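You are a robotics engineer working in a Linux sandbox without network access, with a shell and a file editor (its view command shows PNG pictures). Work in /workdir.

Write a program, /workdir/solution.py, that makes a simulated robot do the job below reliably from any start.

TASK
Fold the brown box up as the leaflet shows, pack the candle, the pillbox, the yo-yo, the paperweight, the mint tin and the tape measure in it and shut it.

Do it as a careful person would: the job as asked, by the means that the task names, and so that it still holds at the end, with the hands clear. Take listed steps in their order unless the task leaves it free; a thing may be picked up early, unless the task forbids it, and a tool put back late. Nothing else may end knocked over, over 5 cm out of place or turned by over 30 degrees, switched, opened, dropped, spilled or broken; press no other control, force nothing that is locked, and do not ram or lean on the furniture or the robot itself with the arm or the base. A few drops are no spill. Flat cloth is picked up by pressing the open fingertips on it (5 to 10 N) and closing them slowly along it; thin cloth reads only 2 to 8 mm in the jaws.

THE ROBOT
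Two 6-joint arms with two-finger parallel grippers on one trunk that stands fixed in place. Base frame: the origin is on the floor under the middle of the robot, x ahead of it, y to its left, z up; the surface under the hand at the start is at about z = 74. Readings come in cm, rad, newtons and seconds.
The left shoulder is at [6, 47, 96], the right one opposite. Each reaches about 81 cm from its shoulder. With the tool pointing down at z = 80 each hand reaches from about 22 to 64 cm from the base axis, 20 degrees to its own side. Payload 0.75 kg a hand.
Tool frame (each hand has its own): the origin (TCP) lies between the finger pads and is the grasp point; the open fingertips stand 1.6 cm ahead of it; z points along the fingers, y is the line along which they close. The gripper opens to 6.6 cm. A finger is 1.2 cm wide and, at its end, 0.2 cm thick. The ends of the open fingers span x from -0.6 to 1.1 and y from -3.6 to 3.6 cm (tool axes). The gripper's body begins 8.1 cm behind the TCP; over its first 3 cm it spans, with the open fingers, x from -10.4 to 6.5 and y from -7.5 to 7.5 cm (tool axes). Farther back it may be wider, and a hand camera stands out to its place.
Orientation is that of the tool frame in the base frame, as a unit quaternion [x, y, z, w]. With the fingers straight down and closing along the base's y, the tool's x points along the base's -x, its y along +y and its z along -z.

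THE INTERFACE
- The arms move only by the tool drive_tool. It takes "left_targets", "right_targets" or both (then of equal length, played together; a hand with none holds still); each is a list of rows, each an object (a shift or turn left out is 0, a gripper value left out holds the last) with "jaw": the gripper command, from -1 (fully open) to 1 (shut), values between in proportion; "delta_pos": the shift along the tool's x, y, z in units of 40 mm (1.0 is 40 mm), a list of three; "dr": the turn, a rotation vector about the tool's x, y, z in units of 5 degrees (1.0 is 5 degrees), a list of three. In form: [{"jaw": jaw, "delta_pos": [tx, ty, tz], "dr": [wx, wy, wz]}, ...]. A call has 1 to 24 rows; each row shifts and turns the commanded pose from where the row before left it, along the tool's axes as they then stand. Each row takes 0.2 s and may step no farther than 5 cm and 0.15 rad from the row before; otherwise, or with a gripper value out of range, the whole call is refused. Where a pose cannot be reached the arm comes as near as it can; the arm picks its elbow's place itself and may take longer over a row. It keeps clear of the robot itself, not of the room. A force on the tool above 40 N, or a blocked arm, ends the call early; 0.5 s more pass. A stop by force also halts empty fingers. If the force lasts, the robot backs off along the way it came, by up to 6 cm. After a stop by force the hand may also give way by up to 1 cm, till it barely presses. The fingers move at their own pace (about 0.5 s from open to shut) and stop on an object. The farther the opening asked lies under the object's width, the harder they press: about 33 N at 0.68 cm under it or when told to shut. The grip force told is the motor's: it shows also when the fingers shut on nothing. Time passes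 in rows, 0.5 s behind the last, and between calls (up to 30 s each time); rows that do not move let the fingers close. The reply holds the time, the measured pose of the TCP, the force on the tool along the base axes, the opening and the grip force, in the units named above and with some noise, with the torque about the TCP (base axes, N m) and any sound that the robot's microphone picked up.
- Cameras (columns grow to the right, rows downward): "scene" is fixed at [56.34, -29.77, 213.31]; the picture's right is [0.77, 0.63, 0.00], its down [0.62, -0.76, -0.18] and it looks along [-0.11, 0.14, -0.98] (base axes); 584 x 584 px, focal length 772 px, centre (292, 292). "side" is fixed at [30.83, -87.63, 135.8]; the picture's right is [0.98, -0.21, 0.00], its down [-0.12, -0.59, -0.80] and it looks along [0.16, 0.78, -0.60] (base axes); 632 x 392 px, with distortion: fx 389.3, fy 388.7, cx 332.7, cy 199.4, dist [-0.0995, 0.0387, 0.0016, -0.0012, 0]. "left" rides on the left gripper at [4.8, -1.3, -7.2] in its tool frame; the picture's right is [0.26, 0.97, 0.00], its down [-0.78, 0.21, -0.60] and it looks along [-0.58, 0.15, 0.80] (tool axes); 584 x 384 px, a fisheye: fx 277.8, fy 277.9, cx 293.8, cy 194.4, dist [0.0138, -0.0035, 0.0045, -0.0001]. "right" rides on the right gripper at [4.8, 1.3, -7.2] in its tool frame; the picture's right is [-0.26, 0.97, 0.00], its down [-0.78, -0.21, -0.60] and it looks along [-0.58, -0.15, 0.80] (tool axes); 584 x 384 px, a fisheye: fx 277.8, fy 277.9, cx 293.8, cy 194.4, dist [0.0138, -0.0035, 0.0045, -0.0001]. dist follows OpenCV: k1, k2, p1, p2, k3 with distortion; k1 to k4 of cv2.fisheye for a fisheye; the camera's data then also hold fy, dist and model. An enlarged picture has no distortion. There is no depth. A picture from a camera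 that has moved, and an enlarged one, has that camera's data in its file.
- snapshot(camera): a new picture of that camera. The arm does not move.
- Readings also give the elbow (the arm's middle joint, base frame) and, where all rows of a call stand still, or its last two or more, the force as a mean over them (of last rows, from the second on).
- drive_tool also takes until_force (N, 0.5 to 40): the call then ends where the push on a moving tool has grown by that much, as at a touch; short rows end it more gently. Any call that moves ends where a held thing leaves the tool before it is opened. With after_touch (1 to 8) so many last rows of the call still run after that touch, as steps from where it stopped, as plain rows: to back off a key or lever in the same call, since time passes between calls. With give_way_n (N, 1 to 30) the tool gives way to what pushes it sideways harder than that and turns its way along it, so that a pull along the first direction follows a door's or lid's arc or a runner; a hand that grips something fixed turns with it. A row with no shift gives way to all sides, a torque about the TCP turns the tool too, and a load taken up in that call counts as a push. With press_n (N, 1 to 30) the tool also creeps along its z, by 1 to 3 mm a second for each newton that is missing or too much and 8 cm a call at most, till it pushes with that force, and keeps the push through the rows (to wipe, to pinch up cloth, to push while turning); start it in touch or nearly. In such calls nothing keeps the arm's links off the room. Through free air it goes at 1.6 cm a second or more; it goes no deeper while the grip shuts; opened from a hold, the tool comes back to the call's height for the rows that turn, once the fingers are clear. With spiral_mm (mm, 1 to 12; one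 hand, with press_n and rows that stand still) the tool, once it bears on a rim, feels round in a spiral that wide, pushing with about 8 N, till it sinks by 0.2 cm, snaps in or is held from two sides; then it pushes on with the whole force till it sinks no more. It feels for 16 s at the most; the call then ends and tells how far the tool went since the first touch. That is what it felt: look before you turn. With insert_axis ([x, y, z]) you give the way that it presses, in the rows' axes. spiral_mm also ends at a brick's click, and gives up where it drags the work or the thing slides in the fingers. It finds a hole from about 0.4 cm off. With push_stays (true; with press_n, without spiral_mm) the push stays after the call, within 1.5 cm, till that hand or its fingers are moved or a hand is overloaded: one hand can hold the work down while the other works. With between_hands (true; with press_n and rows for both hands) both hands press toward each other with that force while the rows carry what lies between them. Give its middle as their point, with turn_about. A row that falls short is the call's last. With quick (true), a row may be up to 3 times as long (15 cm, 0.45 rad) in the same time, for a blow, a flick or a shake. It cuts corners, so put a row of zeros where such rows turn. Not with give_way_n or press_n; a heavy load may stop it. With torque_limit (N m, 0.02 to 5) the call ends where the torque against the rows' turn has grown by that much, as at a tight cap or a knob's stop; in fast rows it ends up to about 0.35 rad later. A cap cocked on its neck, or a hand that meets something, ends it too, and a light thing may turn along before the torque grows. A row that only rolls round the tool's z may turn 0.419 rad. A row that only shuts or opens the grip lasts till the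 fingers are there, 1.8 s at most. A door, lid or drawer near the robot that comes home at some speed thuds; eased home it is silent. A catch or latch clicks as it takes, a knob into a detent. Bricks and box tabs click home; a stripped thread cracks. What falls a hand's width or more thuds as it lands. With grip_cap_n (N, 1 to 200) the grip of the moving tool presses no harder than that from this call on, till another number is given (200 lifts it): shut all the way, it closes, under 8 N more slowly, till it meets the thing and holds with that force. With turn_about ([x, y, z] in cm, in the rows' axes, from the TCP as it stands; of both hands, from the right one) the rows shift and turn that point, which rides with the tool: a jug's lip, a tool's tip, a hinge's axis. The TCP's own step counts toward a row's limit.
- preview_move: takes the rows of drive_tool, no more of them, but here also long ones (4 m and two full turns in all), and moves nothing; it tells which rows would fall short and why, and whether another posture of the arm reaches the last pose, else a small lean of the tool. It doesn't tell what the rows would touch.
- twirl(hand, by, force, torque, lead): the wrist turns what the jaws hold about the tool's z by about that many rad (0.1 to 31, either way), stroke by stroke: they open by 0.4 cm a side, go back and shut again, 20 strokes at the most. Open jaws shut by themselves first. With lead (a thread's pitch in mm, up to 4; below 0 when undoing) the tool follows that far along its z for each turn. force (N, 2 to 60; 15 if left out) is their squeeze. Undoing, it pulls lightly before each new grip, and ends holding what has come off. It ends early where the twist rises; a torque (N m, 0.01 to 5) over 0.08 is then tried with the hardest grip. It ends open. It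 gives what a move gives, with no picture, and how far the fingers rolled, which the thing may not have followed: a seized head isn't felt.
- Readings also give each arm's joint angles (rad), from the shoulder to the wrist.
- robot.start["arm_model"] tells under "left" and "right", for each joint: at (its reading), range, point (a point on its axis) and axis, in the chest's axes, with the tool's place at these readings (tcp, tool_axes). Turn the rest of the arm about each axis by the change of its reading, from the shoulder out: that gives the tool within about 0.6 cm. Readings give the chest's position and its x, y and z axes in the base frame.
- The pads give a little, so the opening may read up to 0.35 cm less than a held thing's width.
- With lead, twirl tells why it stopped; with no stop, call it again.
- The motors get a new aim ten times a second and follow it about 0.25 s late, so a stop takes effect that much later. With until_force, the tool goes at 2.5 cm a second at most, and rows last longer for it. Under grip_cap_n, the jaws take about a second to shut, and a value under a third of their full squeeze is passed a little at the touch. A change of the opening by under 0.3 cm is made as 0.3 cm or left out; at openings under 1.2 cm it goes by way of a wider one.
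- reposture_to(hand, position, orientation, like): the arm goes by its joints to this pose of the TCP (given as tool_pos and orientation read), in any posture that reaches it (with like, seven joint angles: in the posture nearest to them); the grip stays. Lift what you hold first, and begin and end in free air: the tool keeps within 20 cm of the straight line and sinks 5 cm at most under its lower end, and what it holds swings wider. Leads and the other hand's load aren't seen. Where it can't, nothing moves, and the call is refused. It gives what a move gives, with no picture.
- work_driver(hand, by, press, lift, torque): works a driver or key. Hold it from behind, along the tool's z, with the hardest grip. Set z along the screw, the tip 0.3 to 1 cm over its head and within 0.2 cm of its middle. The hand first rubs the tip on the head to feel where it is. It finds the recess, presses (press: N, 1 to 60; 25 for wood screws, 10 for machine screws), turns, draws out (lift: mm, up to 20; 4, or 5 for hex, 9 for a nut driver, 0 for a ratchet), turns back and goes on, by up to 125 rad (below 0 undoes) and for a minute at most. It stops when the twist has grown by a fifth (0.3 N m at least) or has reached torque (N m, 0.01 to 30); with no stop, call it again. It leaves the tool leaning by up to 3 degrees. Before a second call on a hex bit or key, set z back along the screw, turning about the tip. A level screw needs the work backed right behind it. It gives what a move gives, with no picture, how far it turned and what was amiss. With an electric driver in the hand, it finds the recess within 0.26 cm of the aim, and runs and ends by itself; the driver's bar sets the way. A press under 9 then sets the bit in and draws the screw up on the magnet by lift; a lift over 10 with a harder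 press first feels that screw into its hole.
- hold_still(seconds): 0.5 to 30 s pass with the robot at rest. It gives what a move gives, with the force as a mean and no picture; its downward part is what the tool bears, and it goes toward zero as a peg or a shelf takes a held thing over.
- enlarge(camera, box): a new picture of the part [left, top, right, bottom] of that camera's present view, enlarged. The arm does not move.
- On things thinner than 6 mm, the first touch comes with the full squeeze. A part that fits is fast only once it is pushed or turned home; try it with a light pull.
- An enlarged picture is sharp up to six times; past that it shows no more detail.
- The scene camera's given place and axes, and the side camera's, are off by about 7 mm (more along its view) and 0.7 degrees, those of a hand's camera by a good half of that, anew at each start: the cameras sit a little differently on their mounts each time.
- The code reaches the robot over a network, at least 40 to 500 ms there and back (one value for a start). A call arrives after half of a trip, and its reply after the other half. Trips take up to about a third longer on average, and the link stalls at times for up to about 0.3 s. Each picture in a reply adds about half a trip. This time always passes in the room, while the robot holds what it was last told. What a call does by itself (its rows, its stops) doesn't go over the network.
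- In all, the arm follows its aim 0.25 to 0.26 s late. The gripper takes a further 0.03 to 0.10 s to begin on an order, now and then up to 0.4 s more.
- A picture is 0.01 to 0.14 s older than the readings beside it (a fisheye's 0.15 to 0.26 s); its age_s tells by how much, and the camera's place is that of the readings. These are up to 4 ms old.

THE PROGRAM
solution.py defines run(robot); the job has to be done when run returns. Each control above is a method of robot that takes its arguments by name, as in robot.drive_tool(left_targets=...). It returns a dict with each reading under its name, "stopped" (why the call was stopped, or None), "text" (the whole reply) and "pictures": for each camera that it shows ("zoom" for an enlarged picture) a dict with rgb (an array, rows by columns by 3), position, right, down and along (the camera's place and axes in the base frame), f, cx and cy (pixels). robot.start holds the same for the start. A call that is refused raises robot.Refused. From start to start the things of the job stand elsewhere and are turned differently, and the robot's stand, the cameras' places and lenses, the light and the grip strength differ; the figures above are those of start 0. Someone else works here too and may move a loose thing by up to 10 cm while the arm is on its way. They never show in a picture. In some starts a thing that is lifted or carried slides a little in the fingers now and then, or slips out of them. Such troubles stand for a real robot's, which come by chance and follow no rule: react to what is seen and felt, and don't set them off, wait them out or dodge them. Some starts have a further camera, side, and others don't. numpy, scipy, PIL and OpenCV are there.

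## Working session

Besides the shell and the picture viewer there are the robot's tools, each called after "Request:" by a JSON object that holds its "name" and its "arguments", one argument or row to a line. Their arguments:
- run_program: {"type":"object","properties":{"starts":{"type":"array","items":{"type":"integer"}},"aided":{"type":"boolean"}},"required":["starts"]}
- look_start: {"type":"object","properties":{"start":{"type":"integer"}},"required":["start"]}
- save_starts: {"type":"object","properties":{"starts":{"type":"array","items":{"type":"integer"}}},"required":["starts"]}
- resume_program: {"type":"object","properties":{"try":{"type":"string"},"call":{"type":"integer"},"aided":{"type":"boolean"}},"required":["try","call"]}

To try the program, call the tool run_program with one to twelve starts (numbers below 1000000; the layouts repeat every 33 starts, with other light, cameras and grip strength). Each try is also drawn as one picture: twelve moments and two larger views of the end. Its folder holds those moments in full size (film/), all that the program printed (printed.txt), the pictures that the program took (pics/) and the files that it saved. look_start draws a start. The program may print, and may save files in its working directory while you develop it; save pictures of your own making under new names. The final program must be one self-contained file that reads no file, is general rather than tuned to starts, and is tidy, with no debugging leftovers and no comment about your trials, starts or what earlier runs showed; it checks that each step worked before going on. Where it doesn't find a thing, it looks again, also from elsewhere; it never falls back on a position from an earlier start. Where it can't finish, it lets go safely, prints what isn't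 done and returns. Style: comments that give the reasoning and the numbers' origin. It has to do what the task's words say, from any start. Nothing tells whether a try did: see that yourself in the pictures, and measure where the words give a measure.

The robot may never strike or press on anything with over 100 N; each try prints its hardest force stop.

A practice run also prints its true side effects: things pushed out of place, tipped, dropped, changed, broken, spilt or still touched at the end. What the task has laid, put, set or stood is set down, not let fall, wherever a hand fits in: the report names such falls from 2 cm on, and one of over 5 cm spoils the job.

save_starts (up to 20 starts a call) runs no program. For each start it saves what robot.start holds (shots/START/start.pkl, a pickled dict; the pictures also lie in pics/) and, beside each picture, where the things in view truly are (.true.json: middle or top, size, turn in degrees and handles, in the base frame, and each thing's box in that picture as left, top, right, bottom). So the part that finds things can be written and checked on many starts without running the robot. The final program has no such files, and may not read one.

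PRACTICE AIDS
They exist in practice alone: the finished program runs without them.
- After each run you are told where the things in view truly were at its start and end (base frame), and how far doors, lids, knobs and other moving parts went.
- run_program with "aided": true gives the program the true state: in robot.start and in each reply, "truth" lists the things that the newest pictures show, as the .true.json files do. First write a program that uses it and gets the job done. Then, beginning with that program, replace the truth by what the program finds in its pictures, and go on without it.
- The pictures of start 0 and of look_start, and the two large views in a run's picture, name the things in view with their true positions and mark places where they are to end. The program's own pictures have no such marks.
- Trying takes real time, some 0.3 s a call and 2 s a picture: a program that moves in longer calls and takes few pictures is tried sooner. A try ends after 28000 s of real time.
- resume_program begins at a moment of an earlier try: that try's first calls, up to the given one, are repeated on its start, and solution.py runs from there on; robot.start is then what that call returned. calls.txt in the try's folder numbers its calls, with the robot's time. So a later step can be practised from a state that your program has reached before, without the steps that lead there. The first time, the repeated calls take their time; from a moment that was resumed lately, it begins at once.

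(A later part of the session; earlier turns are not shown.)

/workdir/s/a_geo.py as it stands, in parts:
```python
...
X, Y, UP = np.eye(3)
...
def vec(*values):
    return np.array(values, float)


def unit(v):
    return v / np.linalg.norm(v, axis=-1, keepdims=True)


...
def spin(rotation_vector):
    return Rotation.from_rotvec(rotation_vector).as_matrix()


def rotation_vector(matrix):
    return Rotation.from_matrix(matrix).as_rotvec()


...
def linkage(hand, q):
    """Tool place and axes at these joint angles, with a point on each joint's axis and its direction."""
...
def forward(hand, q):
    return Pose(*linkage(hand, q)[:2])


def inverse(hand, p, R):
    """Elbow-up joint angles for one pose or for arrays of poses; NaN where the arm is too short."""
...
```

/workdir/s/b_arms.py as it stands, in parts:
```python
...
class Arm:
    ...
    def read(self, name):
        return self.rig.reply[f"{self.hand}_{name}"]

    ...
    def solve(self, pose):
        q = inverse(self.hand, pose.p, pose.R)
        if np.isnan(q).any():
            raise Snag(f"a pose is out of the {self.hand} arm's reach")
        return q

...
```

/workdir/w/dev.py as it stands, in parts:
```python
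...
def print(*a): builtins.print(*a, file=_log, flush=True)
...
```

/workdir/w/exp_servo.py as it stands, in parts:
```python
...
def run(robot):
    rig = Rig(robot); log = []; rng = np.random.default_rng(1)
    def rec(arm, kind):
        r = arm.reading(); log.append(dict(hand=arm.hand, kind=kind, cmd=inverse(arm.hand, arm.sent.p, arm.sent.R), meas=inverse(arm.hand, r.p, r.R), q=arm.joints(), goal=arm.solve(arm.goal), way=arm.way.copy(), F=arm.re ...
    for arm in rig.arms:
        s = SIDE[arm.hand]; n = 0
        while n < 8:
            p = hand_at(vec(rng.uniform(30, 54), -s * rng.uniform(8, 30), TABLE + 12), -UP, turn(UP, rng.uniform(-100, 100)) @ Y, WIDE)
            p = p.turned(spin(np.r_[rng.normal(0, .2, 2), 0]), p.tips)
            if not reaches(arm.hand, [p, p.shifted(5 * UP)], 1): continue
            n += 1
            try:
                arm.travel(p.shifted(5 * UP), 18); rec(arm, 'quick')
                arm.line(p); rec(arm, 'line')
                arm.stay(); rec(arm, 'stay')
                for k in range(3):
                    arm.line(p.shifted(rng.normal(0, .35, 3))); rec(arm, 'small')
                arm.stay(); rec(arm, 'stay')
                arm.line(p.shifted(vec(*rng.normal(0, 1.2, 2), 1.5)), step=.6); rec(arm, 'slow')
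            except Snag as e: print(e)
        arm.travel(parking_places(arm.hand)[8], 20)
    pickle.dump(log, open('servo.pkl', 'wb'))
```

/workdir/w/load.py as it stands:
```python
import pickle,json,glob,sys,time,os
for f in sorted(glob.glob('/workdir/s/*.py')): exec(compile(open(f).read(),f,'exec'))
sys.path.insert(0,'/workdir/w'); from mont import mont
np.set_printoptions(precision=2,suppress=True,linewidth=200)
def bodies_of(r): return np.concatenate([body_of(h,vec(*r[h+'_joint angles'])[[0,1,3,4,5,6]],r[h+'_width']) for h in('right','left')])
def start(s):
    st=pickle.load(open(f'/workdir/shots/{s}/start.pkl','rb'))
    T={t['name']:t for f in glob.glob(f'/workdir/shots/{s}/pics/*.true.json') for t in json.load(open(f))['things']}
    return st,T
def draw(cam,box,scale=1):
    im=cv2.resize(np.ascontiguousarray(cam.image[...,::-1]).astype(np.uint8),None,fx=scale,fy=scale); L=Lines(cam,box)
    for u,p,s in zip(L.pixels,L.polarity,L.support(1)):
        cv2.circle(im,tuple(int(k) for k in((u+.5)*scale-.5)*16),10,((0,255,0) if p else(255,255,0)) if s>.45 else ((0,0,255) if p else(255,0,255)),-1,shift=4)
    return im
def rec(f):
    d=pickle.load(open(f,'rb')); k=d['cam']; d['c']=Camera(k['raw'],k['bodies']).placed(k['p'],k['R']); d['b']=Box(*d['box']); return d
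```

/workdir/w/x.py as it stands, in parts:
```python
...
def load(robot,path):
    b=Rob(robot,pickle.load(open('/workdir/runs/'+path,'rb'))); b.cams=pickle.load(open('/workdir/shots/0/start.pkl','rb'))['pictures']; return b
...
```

```bash
cd /workdir; sed -i "s/F=arm.read('ft_force'),/F=arm.read('ft_force'), M=arm.read('moment'), sent=tuple(arm.sent),/" w/exp_servo.py; sed -i "s/    for arm in rig.arms:\$/    for arm in rig.arms: rec(arm, 'start')\n    for arm in rig.arms:/" w/exp_servo.py; sed -i 's/rng.normal(0, .2, 2)/rng.normal(0, .35, 2)/; s/while n < 8/while n < 12/' w/exp_servo.py; cat s/*.py w/exp_servo.py > solution.py; grep -h "left the tool" -r runs/055_start0/printed.txt runs/055_start0/calls.txt | head -2; head -5 runs/055_start0/calls.txt; python3 -c "
import pickle; s=pickle.load(open('/workdir/shots/0/start.pkl','rb')); print(s['text'][:1500])"
```

```text
1 0.7 s snapshot
2 1.3 s enlarge
3 5.7 s drive_tool
4 6.6 s drive_tool
5 6.7 s snapshot
time_s: 0.0
left_tool_pos: [39.38, 27.98, 105.01]
left_orientation: [0.0, 1.0, 0.004, -0.007]
left_ft_force: [0.4, -0.7, 0.3]
left_moment: [0.0, -0.01, 0.02]
left_width: 6.59
left_finger_force: 0.0
left_joint angles: [0.517, 0.094, 0.0, 1.489, 0.002, 1.576, 0.515]
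left_elbow: [13.61, 42.7, 125.3]
right_tool_pos: [28.71, -2.78, 106.8]
right_orientation: [-0.002, 1.0, -0.007, -0.004]
right_ft_force: [1.1, -0.4, 1.0]
right_moment: [-0.04, 0.0, 0.0]
right_width: 6.59
right_finger_force: 0.1
right_joint angles: [1.096, 0.579, 0.0, 0.689, 0.0, 1.89, 1.093]
right_elbow: [15.79, -27.99, 117.8]
chest position: [-0.01, 0.01, 95.99]
chest axes: [[1.0, 0.0, 0.0], [0.0, 1.0, 0.0], [0.0, 0.0, 1.0]]
```

Request:
{"name": "run_program", "arguments": {
  "starts": [0,7],
  "aided": true
}}

```text
start 0: the program ran to its end; ended at 263 s after 200 calls; force stops 0; side effects: none; picture: runs/057_start0/film.png
truly, at the start (base frame, cm): brown box middle [41.4, -15.2, 74.1], turned -172.0 degrees; candle middle [34.2, 22.2, 76.2], turned -90.0 degrees; brown box inside top [41.5, -15.3, 74.3], turned -172.0 degrees; pillbox middle [34.2, 13.2, 75.8], turned -90.0 degrees; yo-yo middle [43.2, 22.1, 76.2], turned -90.0 degrees; paperweight middle [43.2, 13.1, 75.9], turned -90.0 degrees; mint tin middle [52.2, 22.1, 75.7], turned -90.0 degrees; tape measure middle [51.9, 13.1, 75.7], turned -90.0 degrees; blue kit board middle [43.2, 17.6, 74.4], turned -90.0 degrees; brown box right front ear middle [27.7, -5.7, 74.1], turned to -0.0 degrees (shut 90.0, open 0.0); brown box wall top middle [39.7, -1.8, 74.1], turned to -0.0 degrees (shut 90.0, open 0.0); brown box front wall middle [40.0, -4.3, 74.1], turned to -0.0 degrees (shut 90.0, open 0.0); brown box inner wall middle [39.3, 0.8, 74.1], turned to 0.0 degrees (shut 90.0, open 0.0); brown box right side middle [29.1, -16.8, 74.1], turned to 0.0 degrees (shut 90.0, open 0.0); brown box left front ear middle [52.3, -2.4, 74.1], turned to -0.0 degrees (shut 90.0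, open 0.0); brown box right back ear middle [30.6, -27.6, 74.1], turned to 0.0 degrees (shut 90.0, open 0.0)
truly, at the end (base frame, cm): brown box middle [41.4, -15.2, 74.1], turned -172.0 degrees; candle middle [34.2, 22.2, 76.2], turned -90.0 degrees; brown box inside top [41.5, -15.3, 74.3], turned -172.0 degrees; pillbox middle [34.2, 13.2, 75.8], turned -90.0 degrees; yo-yo middle [43.2, 22.1, 76.2], turned -90.0 degrees; paperweight middle [43.2, 13.1, 75.9], turned -90.0 degrees; mint tin middle [52.2, 22.1, 75.7], turned -90.0 degrees; tape measure middle [51.9, 13.1, 75.7], turned -90.0 degrees; brown box right lid wing middle [33.0, -38.1, 74.1], turned to 0.0 degrees (shut 90.0, open 0.0); brown box lid flap middle [45.6, -46.2, 74.1], turned to 0.0 degrees (shut 90.0, open 0.0); brown box lid middle [44.3, -36.3, 74.1], turned to 0.0 degrees (shut 90.0, open 0.0); brown box right back ear middle [30.6, -27.6, 74.1], turned to 0.0 degrees (shut 90.0, open 0.0); brown box back wall middle [42.9, -26.0, 74.1], turned to -0.0 degrees (shut 90.0, open 0.0); brown box left lid wing middle [55.7, -35.1, 74.1], turned to 0.0 degrees (shut 90.0, open 0.0); brown box right side middle [29.1, -16.8, 74.1], turned to 0.0 degrees (shut 90.0, open 0.0); blue kit board middle [43.2, 17.6, 74.4], turned -90.0 degrees
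truly, parts that move: brown box right front ear turns from 90 (shut) to 0 (open) degrees: -0 at the start, -0 to -0 on the way, -0 at the end; brown box wall top turns from 90 (shut) to 0 (open) degrees: -0 at the start, -0 to -0 on the way, -0 at the end; brown box front wall turns from 90 (shut) to 0 (open) degrees: -0 at the start, -0 to -0 on the way, -0 at the end; brown box inner wall turns from 90 (shut) to 0 (open) degrees: 0 at the start, 0 to 0 on the way, 0 at the end; brown box right side turns from 90 (shut) to 0 (open) degrees: 0 at the start, 0 to 0 on the way, 0 at the end; brown box left front ear turns from 90 (shut) to 0 (open) degrees: -0 at the start, -0 to -0 on the way, -0 at the end; brown box right back ear turns from 90 (shut) to 0 (open) degrees: 0 at the start, 0 to 0 on the way, 0 at the end; brown box back wall turns from 90 (shut) to 0 (open) degrees: -0 at the start, -0 to -0 on the way, -0 at the end

start 7: the program ran to its end; ended at 258 s after 200 calls; force stops 0; side effects: none; picture: runs/057_start7/film.png
truly, at the start (base frame, cm): brown box middle [39.7, -10.1, 74.1], turned 170.0 degrees; candle middle [35.0, 25.9, 76.2], turned -92.0 degrees; brown box inside top [39.6, -10.2, 74.3], turned 170.0 degrees; pillbox middle [34.6, 16.9, 75.8], turned -92.0 degrees; yo-yo middle [44.0, 25.5, 76.2], turned -92.0 degrees; paperweight middle [43.6, 16.5, 75.9], turned -92.0 degrees; mint tin middle [53.0, 25.1, 75.7], turned -92.0 degrees; tape measure middle [52.3, 16.1, 75.7], turned -92.0 degrees; blue kit board middle [43.8, 21.0, 74.4], turned -92.0 degrees; brown box right side middle [27.4, -8.0, 74.1], turned to 0.0 degrees (shut 90.0, open 0.0); brown box right front ear middle [29.3, 3.1,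 74.1], turned to -0.0 degrees (shut 90.0, open 0.0); towel basket middle [63.5, 49.0, 77.5], turned -90.0 degrees; dishtowel middle [66.2, 47.7, 76.5], its own corners [[66.6, 60.6, 74.5], [59.3, 46.8, 74.7], [72.2, 36.1, 74.5], [72.6, 49.0, 76.1]], 22% lying open; brown box front wall middle [41.5, 0.7, 74.1], turned to -0.0 degrees (shut 90.0, open 0.0); brown box wall top middle [41.9, 3.3, 74.1], turned to -0.0 degrees (shut 90.0, open 0.0); brown box right back ear middle [25.6, -18.7, 74.1], turned to 0.0 degrees (shut 90.0, open 0.0)
truly, at the end (base frame, cm): brown box middle [39.7, -10.1, 74.1], turned 170.0 degrees; candle middle [35.0, 25.9, 76.2], turned -92.0 degrees; brown box inside top [39.6, -10.2, 74.3], turned 170.0 degrees; pillbox middle [34.6, 16.9, 75.8], turned -92.0 degrees; yo-yo middle [44.0, 25.5, 76.2], turned -92.0 degrees; paperweight middle [43.6, 16.5, 75.9], turned -92.0 degrees; mint tin middle [53.0, 25.1, 75.7], turned -92.0 degrees; tape measure middle [52.3, 16.1, 75.7], turned -92.0 degrees; brown box lid flap middle [34.4, -40.9, 74.1], turned to 0.0 degrees (shut 90.0, open 0.0); brown box lid middle [36.1, -31.1, 74.1], turned to 0.0 degrees (shut 90.0, open 0.0); brown box right lid wing middle [24.7, -29.4, 74.1], turned to 0.0 degrees (shut 90.0, open 0.0); brown box left lid wing middle [47.3, -33.3, 74.1], turned to 0.0 degrees (shut 90.0, open 0.0); brown box back wall middle [37.8, -20.8, 74.1], turned to -0.0 degrees (shut 90.0, open 0.0); brown box right back ear middle [25.6, -18.7, 74.1], turned to 0.0 degrees (shut 90.0, open 0.0); blue kit board middle [43.8, 21.0, 74.4], turned -92.0 degrees; brown box left back ear middle [50.0, -22.9, 74.1], turned to 0.0 degrees (shut 90.0, open 0.0)
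truly, parts that move: brown box right side turns from 90 (shut) to 0 (open) degrees: 0 at the start, 0 to 0 on the way, 0 at the end; brown box right front ear turns from 90 (shut) to 0 (open) degrees: -0 at the start, -0 to -0 on the way, -0 at the end; brown box front wall turns from 90 (shut) to 0 (open) degrees: -0 at the start, -0 to -0 on the way, -0 at the end; brown box wall top turns from 90 (shut) to 0 (open) degrees: -0 at the start, -0 to -0 on the way, -0 at the end; brown box right back ear turns from 90 (shut) to 0 (open) degrees: 0 at the start, 0 to 0 on the way, 0 at the end; brown box left lid wing turns from 90 (shut) to 0 (open) degrees: 0 at the start, 0 to 0 on the way, 0 at the end; brown box lid turns from 90 (shut) to 0 (open) degrees: 0 at the start, 0 to 0 on the way, 0 at the end; brown box left back ear turns from 90 (shut) to 0 (open) degrees: 0 at the start, 0 to 0 on the way, 0 at the end
```

```bash
cd /workdir; cat > w/servo3.py <<'E'
exec(open('/workdir/w/load.py').read())
def basis(h,q):
    p,R,pts,ax=linkage(h,q); out=[]
    def tq(c,upto): return np.array([ax[j]@np.cross((c-pts[j])/100,-9.81*UP) if j<=upto else 0 for j in range(6)])
    up=unit(pts[2]-pts[1]); 
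    # first moments: upper arm (2), forearm, hand z, hand x
    Ru=np.cross(ax[1],up)
    B=[tq(pts[1]+up,1),tq(pts[1]+Ru,1),tq(pts[2]+unit(pts[4]-pts[2]),2)-tq(pts[2],2),tq(pts[4]+R[:,2],5)-tq(pts[4],5),tq(pts[4]+R[:,0],5)-tq(pts[4],5)]
    return np.array(B).T,np.c_[np.cross(ax,p-pts)/100,ax]
for s in (0,7):
    L=pickle.load(open(f'runs/057_start{s}/servo.pkl','rb')); st,_=start(s)
    for h in ('right','left'):
        l=[r for r in L if r['hand']==h]; p0=l[0]['sent'][0]
        P=np.array([r['sent'][0] for r in l]); RR=np.array([r['sent'][1] for r in l]); M=np.array([r['meas'] for r in l])
        B,J=map(np.array,zip(*[basis(h,m) for m in M])); tau=np.einsum('nij,nj->ni',J,np.array([np.r_[r['F'],r['M']] for r in l]))
        def res(x):
            T=spin(x[3:6]/1000); q=inverse(h,p0+x[:3]+(P-p0)@T.T,T@RR); e=(q-M)*1000
            return e+x[6:12]*tau+(B@x[12:17])*vec(0,2.5,2.5,10,14,40)
        x=least_squares(lambda x:res(x).ravel(),np.zeros(17)).x; e=res(x)
        print(s,h,'T',x[:3],x[3:6].round(0),'C',x[6:12].round(1),'m',x[12:].round(1),'sd',e.std(0).round(1), 'q-q',(1000*(M-np.array([r['q'] for r in l]))).std(0).round(1))
        if s==7 and h=='left':
            for r,k,t in list(zip(l,e,tau))[:34]: print('   ',r['kind'],k.round(0),t.round(2),r['way'].round())
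E
python3 w/servo3.py
```

```text
0 right T [-0.05 -0.11  0.89] [ 17. -10.  -2.] C [  0.7   5.2   2.7  -5.3  -0.7 -19.9] m [14.4 42.4 17.2  3.9 -0.6] sd [2.6 9.  3.4 4.1 4.3 4.6] q-q [0.8 0.8 1.2 1.3 1.4 1.4]
0 left T [-0.02 -0.    0.54] [-10. -12.  -0.] C [ -0.3   4.9   2.9  -1.8  -0.6 -13.9] m [44.2  0.9 31.3  5.3  0.4] sd [2.2 9.3 4.  3.6 5.2 4. ] q-q [0.7 0.9 1.1 1.6 1.4 1.7]
7 right T [-0.11 -0.08  1.07] [ 22. -13.  -3.] C [  0.8   5.3   2.4  -1.9  -0.4 -25.7] m [40.2 44.9 14.4  1.7 -0.4] sd [3.1 9.1 5.1 4.2 4.8 5.5] q-q [0.8 0.8 1.2 1.7 1.4 2. ]
7 left T [ 0.09 -0.04  0.58] [ -3. -16.   0.] C [-0.7  5.   2.9 -0.1 -0.9  0.2] m [43.3 -5.3 31.7  3.8 -0.1] sd [2.9 9.9 5.8 3.9 6.  5. ] q-q [0.7 0.9 1.2 1.6 1.4 1.6]
    start [ 1.  1.  1. -1.  1.  2.] [ 0.13  0.13  0.08  0.08 -0.04 -0.01] [0. 0. 0. 0. 0. 0.]
    quick [-2. -4.  9. -5. -8.  8.] [ 0.14 -1.98 -2.05 -0.18 -0.47  0.07] [ 1.  1.  1. -1. -1.  1.]
    line [-1. -2.  0. -0. -1.  1.] [ 0.32 -2.17 -2.02 -0.18 -0.43  0.04] [ 1.  1.  1. -1. -1.  1.]
    stay [-1. -2. -2. -0.  0.  3.] [ 0.1  -2.24 -1.98 -0.22 -0.31  0.06] [ 1.  1.  1. -1. -1.  1.]
    small [-4. 12. -4. 10.  5. -9.] [-0.55  0.26  3.49  0.3   2.02 -0.05] [-1.  1. -1.  1.  1. -1.]
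    small [  1. -14.  -2.   5.  -2.  -4.] [ 0.84  0.75 -3.54 -0.21 -2.36  0.03] [ 1. -1.  1. -1. -1.  1.]
    small [  2. -14.  -6.   2.  -1.  -0.] [ 1.1   0.47 -3.68 -0.16 -2.34  0.07] [ 1. -1.  1. -1. -1.  1.]
    stay [  2. -12.  -5.   2.  -1.  -0.] [ 0.5   0.72 -3.48 -0.27 -2.19  0.06] [ 1. -1.  1. -1. -1.  1.]
    slow [ 2.  1.  1.  3.  3. -5.] [ 0.14  3.63  2.11  0.38 -0.09 -0.02] [ 1. -1. -1.  1.  1. -1.]
    quick [ 4.  0. -0. -0.  3.  4.] [ 0.01 -1.62 -1.75 -0.27 -0.13 -0.02] [ 1.  1.  1.  0. -1.  1.]
    line [ 4. -8.  5. -0. -2.  2.] [ 0.33 -2.06 -2.09 -0.14 -0.26 -0.01] [ 1.  1.  1. -1. -1.  1.]
    stay [ 4. -6.  4.  1.  2.  0.] [ 0.2  -1.63 -1.47 -0.11  0.01 -0.  ] [ 1.  1.  1. -1. -1.  1.]
    small [ 5.  7.  6.  3. -2.  1.] [-0.81  0.91  3.47  0.2   1.91  0.01] [ 1.  1. -1. -1. -1.  1.]
    small [  5. -18.  -4.   1.   6.   2.] [ 0.37  0.02 -3.56 -0.37 -2.2  -0.  ] [ 1. -1.  1. -1. -1.  1.]
    small [  1. -10.  -3.   4.   7.   1.] [ 0.17  2.    1.02  0.17 -0.49 -0.03] [-0. -1. -1. -0.  1. -1.]
    stay [ 1. -6. -1.  4.  6.  1.] [-0.15  2.77  1.56  0.09 -0.52 -0.06] [-0. -1. -1. -0.  1. -1.]
    slow [ 6. 16. -3.  3.  8.  9.] [-0.67  0.99  3.92  0.16  2.05 -0.02] [ 1.  1. -1.  1.  1.  1.]
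    quick [ -5.   8. -17.   1.   1.  -2.] [ 0.1  -2.67 -2.34 -0.49 -0.31  0.03] [-1.  1.  1. -1. -1.  1.]
    line [-2.  4. -1. -2. -6.  4.] [ 0.68 -1.95 -1.8  -0.16 -0.29  0.09] [-1.  1.  1. -1. -1.  1.]
    stay [-1.  5.  2. -1. -4.  4.] [ 0.08 -1.35 -0.82 -0.12  0.17  0.07] [-1.  1.  1. -1. -1.  1.]
    small [ 2. 13.  1. -0. -4.  1.] [-0.77  0.47  3.49  0.63  2.24  0.06] [-1.  1. -1. -1. -1. -1.]
    small [  4. -10.   5.   2.   1.   3.] [ 1.28  1.46 -2.65 -0.28 -2.49 -0.01] [ 1. -1.  1.  1.  1. -1.]
    small [  3. -11.   2.  -4.  -7.   9.] [ 1.15  1.16 -3.34 -0.37 -2.34  0.03] [ 1. -1.  1. -1. -0.  1.]
    stay [  2. -15.  -1.   0.  -7.   4.] [ 0.82  0.17 -4.01 -0.56 -2.36  0.08] [ 1. -1.  1. -1. -0.  1.]
    slow [  3. -11.  -2.   7.   6.  -2.] [ 0.95  1.11 -2.99 -0.42 -2.52 -0.01] [ 1. -1.  1.  1.  1. -1.]
    quick [-5. -4.  4. -2.  1. -1.] [ 0.47 -1.95 -1.79 -0.11 -0.19 -0.08] [-1.  1.  1.  0. -1.  1.]
    line [ -4.  -3.   9.  -1. -12.   5.] [ 0.04 -2.02 -1.6  -0.1  -0.07  0.01] [-1.  1.  1. -1. -1.  1.]
    stay [-4.  1.  7. -1. -9.  5.] [ 0.22 -1.19 -1.11  0.08 -0.04  0.04] [-1.  1.  1. -1. -1.  1.]
    small [ -1. -12.   5.  -4.  -7.   2.] [ 0.26 -1.12 -2.57 -0.03 -1.14  0.03] [-0.  0.  1. -1. -1.  1.]
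    small [ 5.  7. 14. -2. -6.  4.] [-0.63  1.43  3.7   0.07  1.83 -0.03] [ 1.  1. -1. -1.  1.  1.]
    small [-5. -7.  3.  2.  0. -9.] [-0.26  2.89  1.5   0.1  -0.44  0.03] [-1. -1. -1.  0.  1. -1.]
    stay [ -5.  -7.   3.   4.   2. -10.] [ 0.16  2.73  1.43  0.29 -0.42  0.02] [-1. -1. -1.  0.  1. -1.]
    slow [ 2. -8.  4.  8.  4.  2.] [ 0.3   2.78  1.23  0.21 -0.66 -0.03] [ 1. -1. -1.  1.  1.  1.]
    quick [  3.  -8.  12.   5. -11.  -6.] [-0.   -2.75 -2.23  0.03 -0.43 -0.04] [-1.  1.  1.  1. -1. -1.]
```

```bash
cd /workdir; cat > w/servo4.py <<'E'
exec(open('/workdir/w/servo3.py').read().split('for s in')[0])
for s in (0,7):
    L=pickle.load(open(f'runs/057_start{s}/servo.pkl','rb')); st,_=start(s)
    for h in ('right','left'):
        l=[r for r in L if r['hand']==h]; p0=l[0]['sent'][0]
        P=np.array([r['sent'][0] for r in l]); RR=np.array([r['sent'][1] for r in l]); M=np.array([r['meas'] for r in l])
        B,J=map(np.array,zip(*[basis(h,m) for m in M])); F=np.array([r['F'] for r in l]); Mo=np.array([r['M'] for r in l])
        for mode in ('lsq','3','full','damp'):
          def res(x):
            T=spin(x[3:6]/1000); q=inverse(h,p0+x[:3]+(P-p0)@T.T,T@RR); e=(q-M)*1000
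            tau=-(e/x[6:12]+B@x[12:17])
            if mode=='lsq': Fp=np.einsum('nij,nj->ni',np.linalg.pinv(J[:,:,:3]),tau)
            elif mode=='3': Fp=np.einsum('nij,nj->ni',np.linalg.pinv(J[:,:3,:3]),tau[:,:3])
            elif mode=='full': Fp=np.einsum('nij,nj->ni',np.linalg.pinv(J),tau)[:,:3]
            else: Fp=np.array([np.linalg.solve(j.T@j+x[17]**2*np.eye(6),j.T@t) for j,t in zip(J,tau)])[:,:3]
            return np.r_[(Fp-F).ravel(),(x[6:12]/vec(6,2.5,2.5,10,14,40)-1)*2,(x[:6]-vec(0,0,.8,*rotation_vector(np.diag([-1.,1,-1])@RR[0].T)*1000))*vec(20,20,10,1,1,1)]
          x=least_squares(res,np.r_[0,0,.8,0,0,0,6,2.5,2.5,10,14,40,40,10,25,5,0,.02]).x; e=res(x)[:-12].reshape(-1,3)
          print(s,h,mode,'T',x[:3],x[3:6].round(0),'C',x[6:12].round(1),'m',x[12:].round(2),'sd',e.std(0).round(1),F.std(0).round(1))
E
python3 w/servo4.py
```

```text
0 right lsq T [ 0.03 -0.06  0.64] [15. -8. -5.] C [ 8.6  6.7  2.4  4.1  5.5 40. ] m [ 1.72 -5.41 17.05 -0.79 -5.71  0.02] sd [2.8 2.4 1.7] [6.  5.4 4. ]
0 right 3 T [ 0.03 -0.04  0.65] [15. -8. -4.] C [13.3  7.6  5.5 10.  14.  40. ] m [ 0.4   1.65 10.2  -1.12 -4.93  0.02] sd [2.6 2.2 2.9] [6.  5.4 4. ]
0 right full T [-0.01 -0.09  0.7 ] [15. -7. -3.] C [16.3  6.8  7.7 22.6 32.5 86.4] m [  9.72   6.05   5.81 486.68 871.18   0.02] sd [2.3 1.9 1.2] [6.  5.4 4. ]
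0 right damp T [ 0.01 -0.08  0.69] [15. -8. -3.] C [14.8  5.5  5.  15.7 27.8 73.5] m [  11.38    5.27    8.75 -182.26  -76.13    0.1 ] sd [2.3 1.9 1.1] [6.  5.4 4. ]
0 left lsq T [-0.1   0.07  0.68] [-10. -14.   2.] C [14.9  6.4  2.4  4.9  4.3 40. ] m [20.74  4.07 18.41  7.78  0.28  0.02] sd [2.5 2.8 1.8] [6.  6.  4.3]
0 left 3 T [-0.1   0.06  0.64] [ -8. -15.   1.] C [14.9  7.5  5.9 10.  14.  40. ] m [21.45  3.32 11.26  9.76  1.62  0.02] sd [2.6 2.8 3. ] [6.  6.  4.3]
0 left full T [-0.11  0.05  0.57] [-11. -12.   1.] C [13.3  7.1  7.7 17.  44.4 77.9] m [ 20.97   6.64   5.71 555.47 454.18   0.02] sd [2.5 2.5 1.4] [6.  6.  4.3]
0 left damp T [-0.11  0.03  0.59] [-10. -13.   1.] C [11.5  5.   4.2 16.2 29.7 64.5] m [  27.74    6.51   10.94 -165.36  -99.1     0.13] sd [2.4 2.4 1.1] [6.  6.  4.3]
7 right lsq T [ 0.08 -0.1   0.87] [20. -2. -8.] C [11.1  6.9  2.9 20.7  4.7 40. ] m [23.95 -0.5   5.89  7.62 -5.27  0.02] sd [3.6 3.2 1.8] [5.9 5.4 4.1]
7 right 3 T [0.03 0.   0.7 ] [17. -9. -7.] C [15.1  7.8  7.1 10.  14.  40. ] m [20.51 -6.89  7.28  7.1  -3.56  0.02] sd [3.4 3.  2.9] [5.9 5.4 4.1]
7 right full T [ 0.02 -0.    0.74] [18. -8. -6.] C [ 17.    7.2  10.1  27.3  34.2 109.6] m [  24.23   -6.57    7.17 -643.37  850.94    0.02] sd [3.4 3.  1.6] [5.9 5.4 4.1]
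7 right damp T [ 0.03 -0.01  0.74] [18. -8. -7.] C [14.5  4.8  4.6 17.3 20.9 84.3] m [ 32.81  -7.69   9.77  69.35 -29.93   0.15] sd [3.3 2.9 1.4] [5.9 5.4 4.1]
7 left lsq T [0.05 0.09 0.57] [ -5. -18.   2.] C [15.8  7.6  2.8  5.8  4.9 40. ] m [ 16.21 -11.77  18.17  13.12  -1.9    0.02] sd [3.2 3.5 1.9] [6.1 6.1 4.2]
7 left 3 T [-0.01  0.1   0.6 ] [ -4. -17.   2.] C [17.4  8.4  7.4 10.  14.  40. ] m [29.2   3.49  2.    9.95 -1.1   0.02] sd [3.4 3.6 3.1] [6.1 6.1 4.2]
7 left full T [-0.06  0.1   0.51] [ -4. -17.   1.] C [15.9  7.8 10.2 21.3 39.4 85.9] m [  30.36    8.51   -5.45 -696.13 -498.3     0.02] sd [3.4 3.4 1.8] [6.1 6.1 4.2]
7 left damp T [0.03 0.03 0.55] [ -4. -18.   1.] C [12.9  5.   4.5 19.  24.3 70.7] m [ 36.41   0.83   3.95  14.78 -64.95   0.16] sd [3.3 3.3 1.4] [6.1 6.1 4.2]
```

```bash
cd /workdir; cat > w/servo5.py <<'E'
exec(open('/workdir/w/servo3.py').read().split('for s in')[0])
D=[]
for f in sorted(glob.glob('runs/05[67]_start*/servo.pkl')):
    L=pickle.load(open(f,'rb')); s=int(f.split('start')[1].split('/')[0]); st,_=start(s)
    for h in ('right','left'):
        l=[r for r in L if r['hand']==h and r['kind']!='start']; p0=vec(*st[h+'_tool_pos']); R0=Rotation.from_quat(st[h+'_orientation']).as_matrix()
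        C=[forward(h,r['cmd']) for r in l]; P=np.array([c.p for c in C]); RR=np.array([c.R for c in C]); M=np.array([r['meas'] for r in l])
        mv=np.r_[np.zeros((1,6)),np.diff(M,axis=0)]; ok=(abs(mv)>.002)&np.array([r['kind'] in('small','slow','line') for r in l])[:,None]
        B,J=map(np.array,zip(*[basis(h,m) for m in M])); q0=inverse(h,p0,R0)
        D.append(dict(s=s,h=h,p0=p0,R0=R0,P=P,RR=RR,M=M,ok=ok,sg=np.sign(mv),B=B,J=J,q0=q0,B0=basis(h,q0)[0],F=np.array([r['F'] for r in l]),F0=st[h+'_ft_force']))
def sag(B,x): return (B@x[:5])*vec(0,x[5],x[6],x[7],x[8],0)
def one(d,x,t):
    T=spin(t[3:6]/1000); q=inverse(d['h'],d['p0']+t[:3]+(d['P']-d['p0'])@T.T,T@d['RR']); return (q-d['M'])*1000
def res(x,full=False):
    out=[];k=[]
    for i,d in enumerate(D):
        t=x[16+6*i:22+6*i]; g=sag(d['B'],x); e=one(d,x,t)+g-d['sg']*(x[9:15]+np.c_[0*g[:,0],x[15]*(g[:,1]-22),np.zeros((len(g),4))])
        e0=(inverse(d['h'],d['p0']+t[:3],spin(t[3:]/1000)@d['R0'])-d['q0'])*1000+sag(d['B0'],x)
        out+=[(e/vec(1.5,3,4,3,3.5,3.5))[d['ok']],e0/vec(1,2,2,2,2,2)]; k.append((e,e0,t))
    return k if full else np.concatenate(out+[[(x[5]-2.5)*100,(x[6]-2.5)*1,(x[7]-10)*.3,(x[8]-14)*.3]])
x=least_squares(res,np.r_[40,10,25,5,0,2.5,2.5,10,14,2,13,6,2,3,3,0,np.tile([0,0,.8,0,0,0],len(D))]).x
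print('m',x[:5],'C',x[5:9],'band',x[9:16])
A=[[],[],[]];b=[[],[],[]]
for d,(e,e0,t) in zip(D,res(x,1)):
    print(d['s'],d['h'],'T',t[:3],t[3:].round(0),'e0',e0.round(0),'mean',np.array([e[d['ok'][:,j],j].mean() for j in range(6)]).round(0),'sd',np.array([e[d['ok'][:,j],j].std() for j in range(6)]).round(1))
    d['dq']=one(d,x,t)+sag(d['B'],x)
# cartesian regression of the command's lead on the force
X_=[];y=[]
for d in D:
    for J,F,dq in zip(d['J'],d['F'],d['dq']):
        Jv=J[:,:3]; X_.append(np.array([Jv[j]*(Jv[j]@F)/10 for j in range(3)]+[F*k/100 for k in np.eye(3)]).T); y.append(Jv.T@dq/10)
X_=np.concatenate(X_);y=np.concatenate(y)
for cols in ([0,1,2],[3,4,5],range(6)):
    c=np.linalg.lstsq(X_[:,cols],y,rcond=None)[0]; print(c,(X_[:,cols]@c-y).reshape(-1,3).std(0),y.reshape(-1,3).std(0))
E
python3 w/servo5.py
```

```text
m [71.43 32.43 14.    3.91  0.2 ] C [ 2.5   3.27 11.87 11.98] band [ 2.19 14.88  6.87  1.87  3.39  2.61  0.62]
0 right T [-0.11 -0.15  0.99] [18. -9.  0.] e0 [1. 3. 1. 0. 1. 0.] mean [-0. -0.  0.  0. -0.  0.] sd [1.2 2.4 4.  2.9 3.1 2.9]
0 left T [-0.02  0.03  0.65] [ -9. -16.  -1.] e0 [-1.  3. -0.  0. -0. -1.] mean [ 0. -0. -0. -0. -0. -0.] sd [1.7 5.3 4.6 2.8 3.7 3.5]
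1 right T [-0.07 -0.05  0.93] [19. -8.  1.] e0 [ 0.  2.  0.  2.  1. -1.] mean [-0. -0. -1. -0. -0. -1.] sd [1.7 2.4 4.2 2.9 4.2 2.7]
1 left T [-0.03  0.06  0.62] [ -9. -13.   0.] e0 [ 0.  4.  0. -2.  1.  0.] mean [-0. -0.  0. -0. -0. -0.] sd [1.4 4.4 4.1 3.1 2.8 3.2]
5 right T [-0.04 -0.06  0.92] [ 16. -13.   0.] e0 [ 0.  2. -0. -1.  1.  0.] mean [-0. -0. -0. -0. -1. -0.] sd [1.3 2.4 3.7 4.  3.6 3.6]
5 left T [-0.01 -0.01  0.63] [ -8. -16.   1.] e0 [ 1.  4. -2. -2.  1.  3.] mean [-0. -0. -0.  1. -0. -0.] sd [1.3 2.5 3.8 2.3 3.5 3.2]
7 right T [-0.1  -0.13  0.97] [21. -9. -2.] e0 [ 0.  0.  6.  1. -4.  2.] mean [-0. -0. -1.  1.  1.  1.] sd [2.3 2.4 4.3 2.8 3.2 4.9]
7 left T [0.04 0.07 0.69] [ -2. -17.   2.] e0 [-1.  3. -0. -1.  1.  1.] mean [0. 0. 1. 0. 0. 1.] sd [2.4 7.4 7.2 2.6 4.7 4. ]
0 right T [-0.07 -0.11  0.92] [ 18. -10.  -2.] e0 [ 0.  6. -1. -1.  0.  2.] mean [-0. -0.  0. -0.  0.  0.] sd [1.9 2.6 2.8 3.4 3.7 4.2]
0 left T [-0.08  0.04  0.58] [-10. -13.  -0.] e0 [-1.  2.  3.  3. -1. -2.] mean [ 0.  0. -0.  0.  0.  1.] sd [1.  2.2 4.8 3.  4.3 3.5]
7 right T [-0.1  -0.05  0.97] [ 21. -11.  -3.] e0 [ 1.  3.  1. -0. -3.  4.] mean [-0. -0. -0.  0. -0.  1.] sd [2.3 2.9 5.2 4.  4.2 5.2]
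7 left T [0.02 0.04 0.65] [ -4. -17.   1.] e0 [-1.  3.  1.  0.  0.  0.] mean [ 0.  0. -0.  0. -1.  1.] sd [2.1 3.4 7.1 3.5 5.2 4.7]
[-1.13 -6.23  1.04] [0.17 0.16 0.33] [0.16 0.16 0.57]
[ -0.91  -0.8  -13.15] [0.15 0.15 0.22] [0.16 0.16 0.57]
[ -0.49   0.34   0.12  -1.03  -0.87 -13.8 ] [0.15 0.15 0.21] [0.16 0.16 0.57]
```

```bash
cd /workdir; cat > w/servo6.py <<'E'
exec(open('/workdir/w/servo5.py').read().split('x=least_squares')[0])
def sag(B,x): return (B@vec(x[0],0,x[2],x[3],0))*vec(0,x[5],x[6],x[7],x[8],0)
x=least_squares(res,np.r_[40,10,25,5,0,2.5,2.5,10,14,2,13,6,2,3,3,0,np.tile([0,0,.8,0,0,0],len(D))]).x
print('m',x[:5],'C',x[5:9],'band',x[9:16],(res(x)**2).mean())
for d,(e,e0,t) in zip(D,res(x,1)):
    print(d['s'],d['h'],'T',t[:3],t[3:].round(0),'e0',e0.round(0),'mean',np.array([e[d['ok'][:,j],j].mean() for j in range(6)]).round(0),'sd',np.array([e[d['ok'][:,j],j].std() for j in range(6)]).round(1))
E
python3 w/servo6.py
```

```text
m [ 5.18e+01  1.82e+08  5.03e+01  7.15e+00 -4.09e+07] C [2.5  0.97 6.64 6.52] band [ 2.18 15.43  6.86  1.85  3.38  2.6   0.56] 1.3785101154749606
0 right T [-0.1  -0.14  0.95] [18. -9.  0.] e0 [0. 4. 1. 0. 1. 0.] mean [-0. -0.  0.  0. -0.  0.] sd [1.2 2.3 4.  2.9 3.1 2.9]
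0 left T [-0.01  0.02  0.62] [ -9. -15.  -1.] e0 [-0.  3.  0.  0. -0. -1.] mean [ 0. -0. -0. -0. -0. -0.] sd [1.7 5.2 4.7 2.8 3.7 3.5]
1 right T [-0.06 -0.04  0.89] [18. -8.  1.] e0 [-0.  3.  1.  2.  1. -1.] mean [ 0. -0. -1. -0. -0. -0.] sd [1.7 2.3 4.1 2.9 4.2 2.7]
1 left T [-0.02  0.05  0.59] [ -9. -13.   0.] e0 [ 0.  4.  1. -2.  1.  0.] mean [-0. -0.  0. -0. -0. -0.] sd [1.4 4.5 4.1 3.1 2.8 3.2]
5 right T [-0.03 -0.05  0.89] [ 15. -13.   0.] e0 [ 0.  3. -0. -1.  1.  0.] mean [-0. -0. -0. -0. -1. -0.] sd [1.3 2.3 3.7 4.  3.6 3.6]
5 left T [ 0.   -0.02  0.6 ] [ -7. -15.   1.] e0 [ 2.  4. -1. -2.  0.  3.] mean [-0. -0. -0.  1. -1. -0.] sd [1.3 2.4 3.8 2.3 3.6 3.2]
7 right T [-0.09 -0.12  0.93] [20. -9. -2.] e0 [-0.  0.  7.  1. -4.  2.] mean [ 0. -0. -1.  1.  1.  1.] sd [2.3 2.4 4.3 2.8 3.2 4.9]
7 left T [0.05 0.06 0.66] [ -2. -17.   2.] e0 [-1.  3. -0. -2.  1.  1.] mean [0. 0. 1. 0. 0. 1.] sd [2.3 7.8 7.2 2.6 4.7 4. ]
0 right T [-0.06 -0.1   0.86] [17. -9. -2.] e0 [ 0.  6. -0. -0.  0.  2.] mean [-0. -0.  0. -0. -0.  0.] sd [1.9 2.7 2.8 3.4 3.7 4.2]
0 left T [-0.07  0.03  0.53] [-10. -12.  -0.] e0 [-1.  3.  4.  3. -2. -1.] mean [ 0. -0. -0.  0.  0.  1.] sd [1.  2.2 4.8 3.  4.4 3.5]
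7 right T [-0.09 -0.03  0.92] [ 20. -10.  -3.] e0 [ 1.  4.  1.  0. -3.  4.] mean [-0. -0. -0.  0. -1.  1.] sd [2.4 3.  5.2 4.  4.2 5.2]
7 left T [0.03 0.03 0.61] [ -3. -16.   1.] e0 [-1.  3.  1. -0. -0.  0.] mean [ 0. -0. -0.  0. -1.  1.] sd [2.1 3.5 7.1 3.5 5.2 4.7]
```

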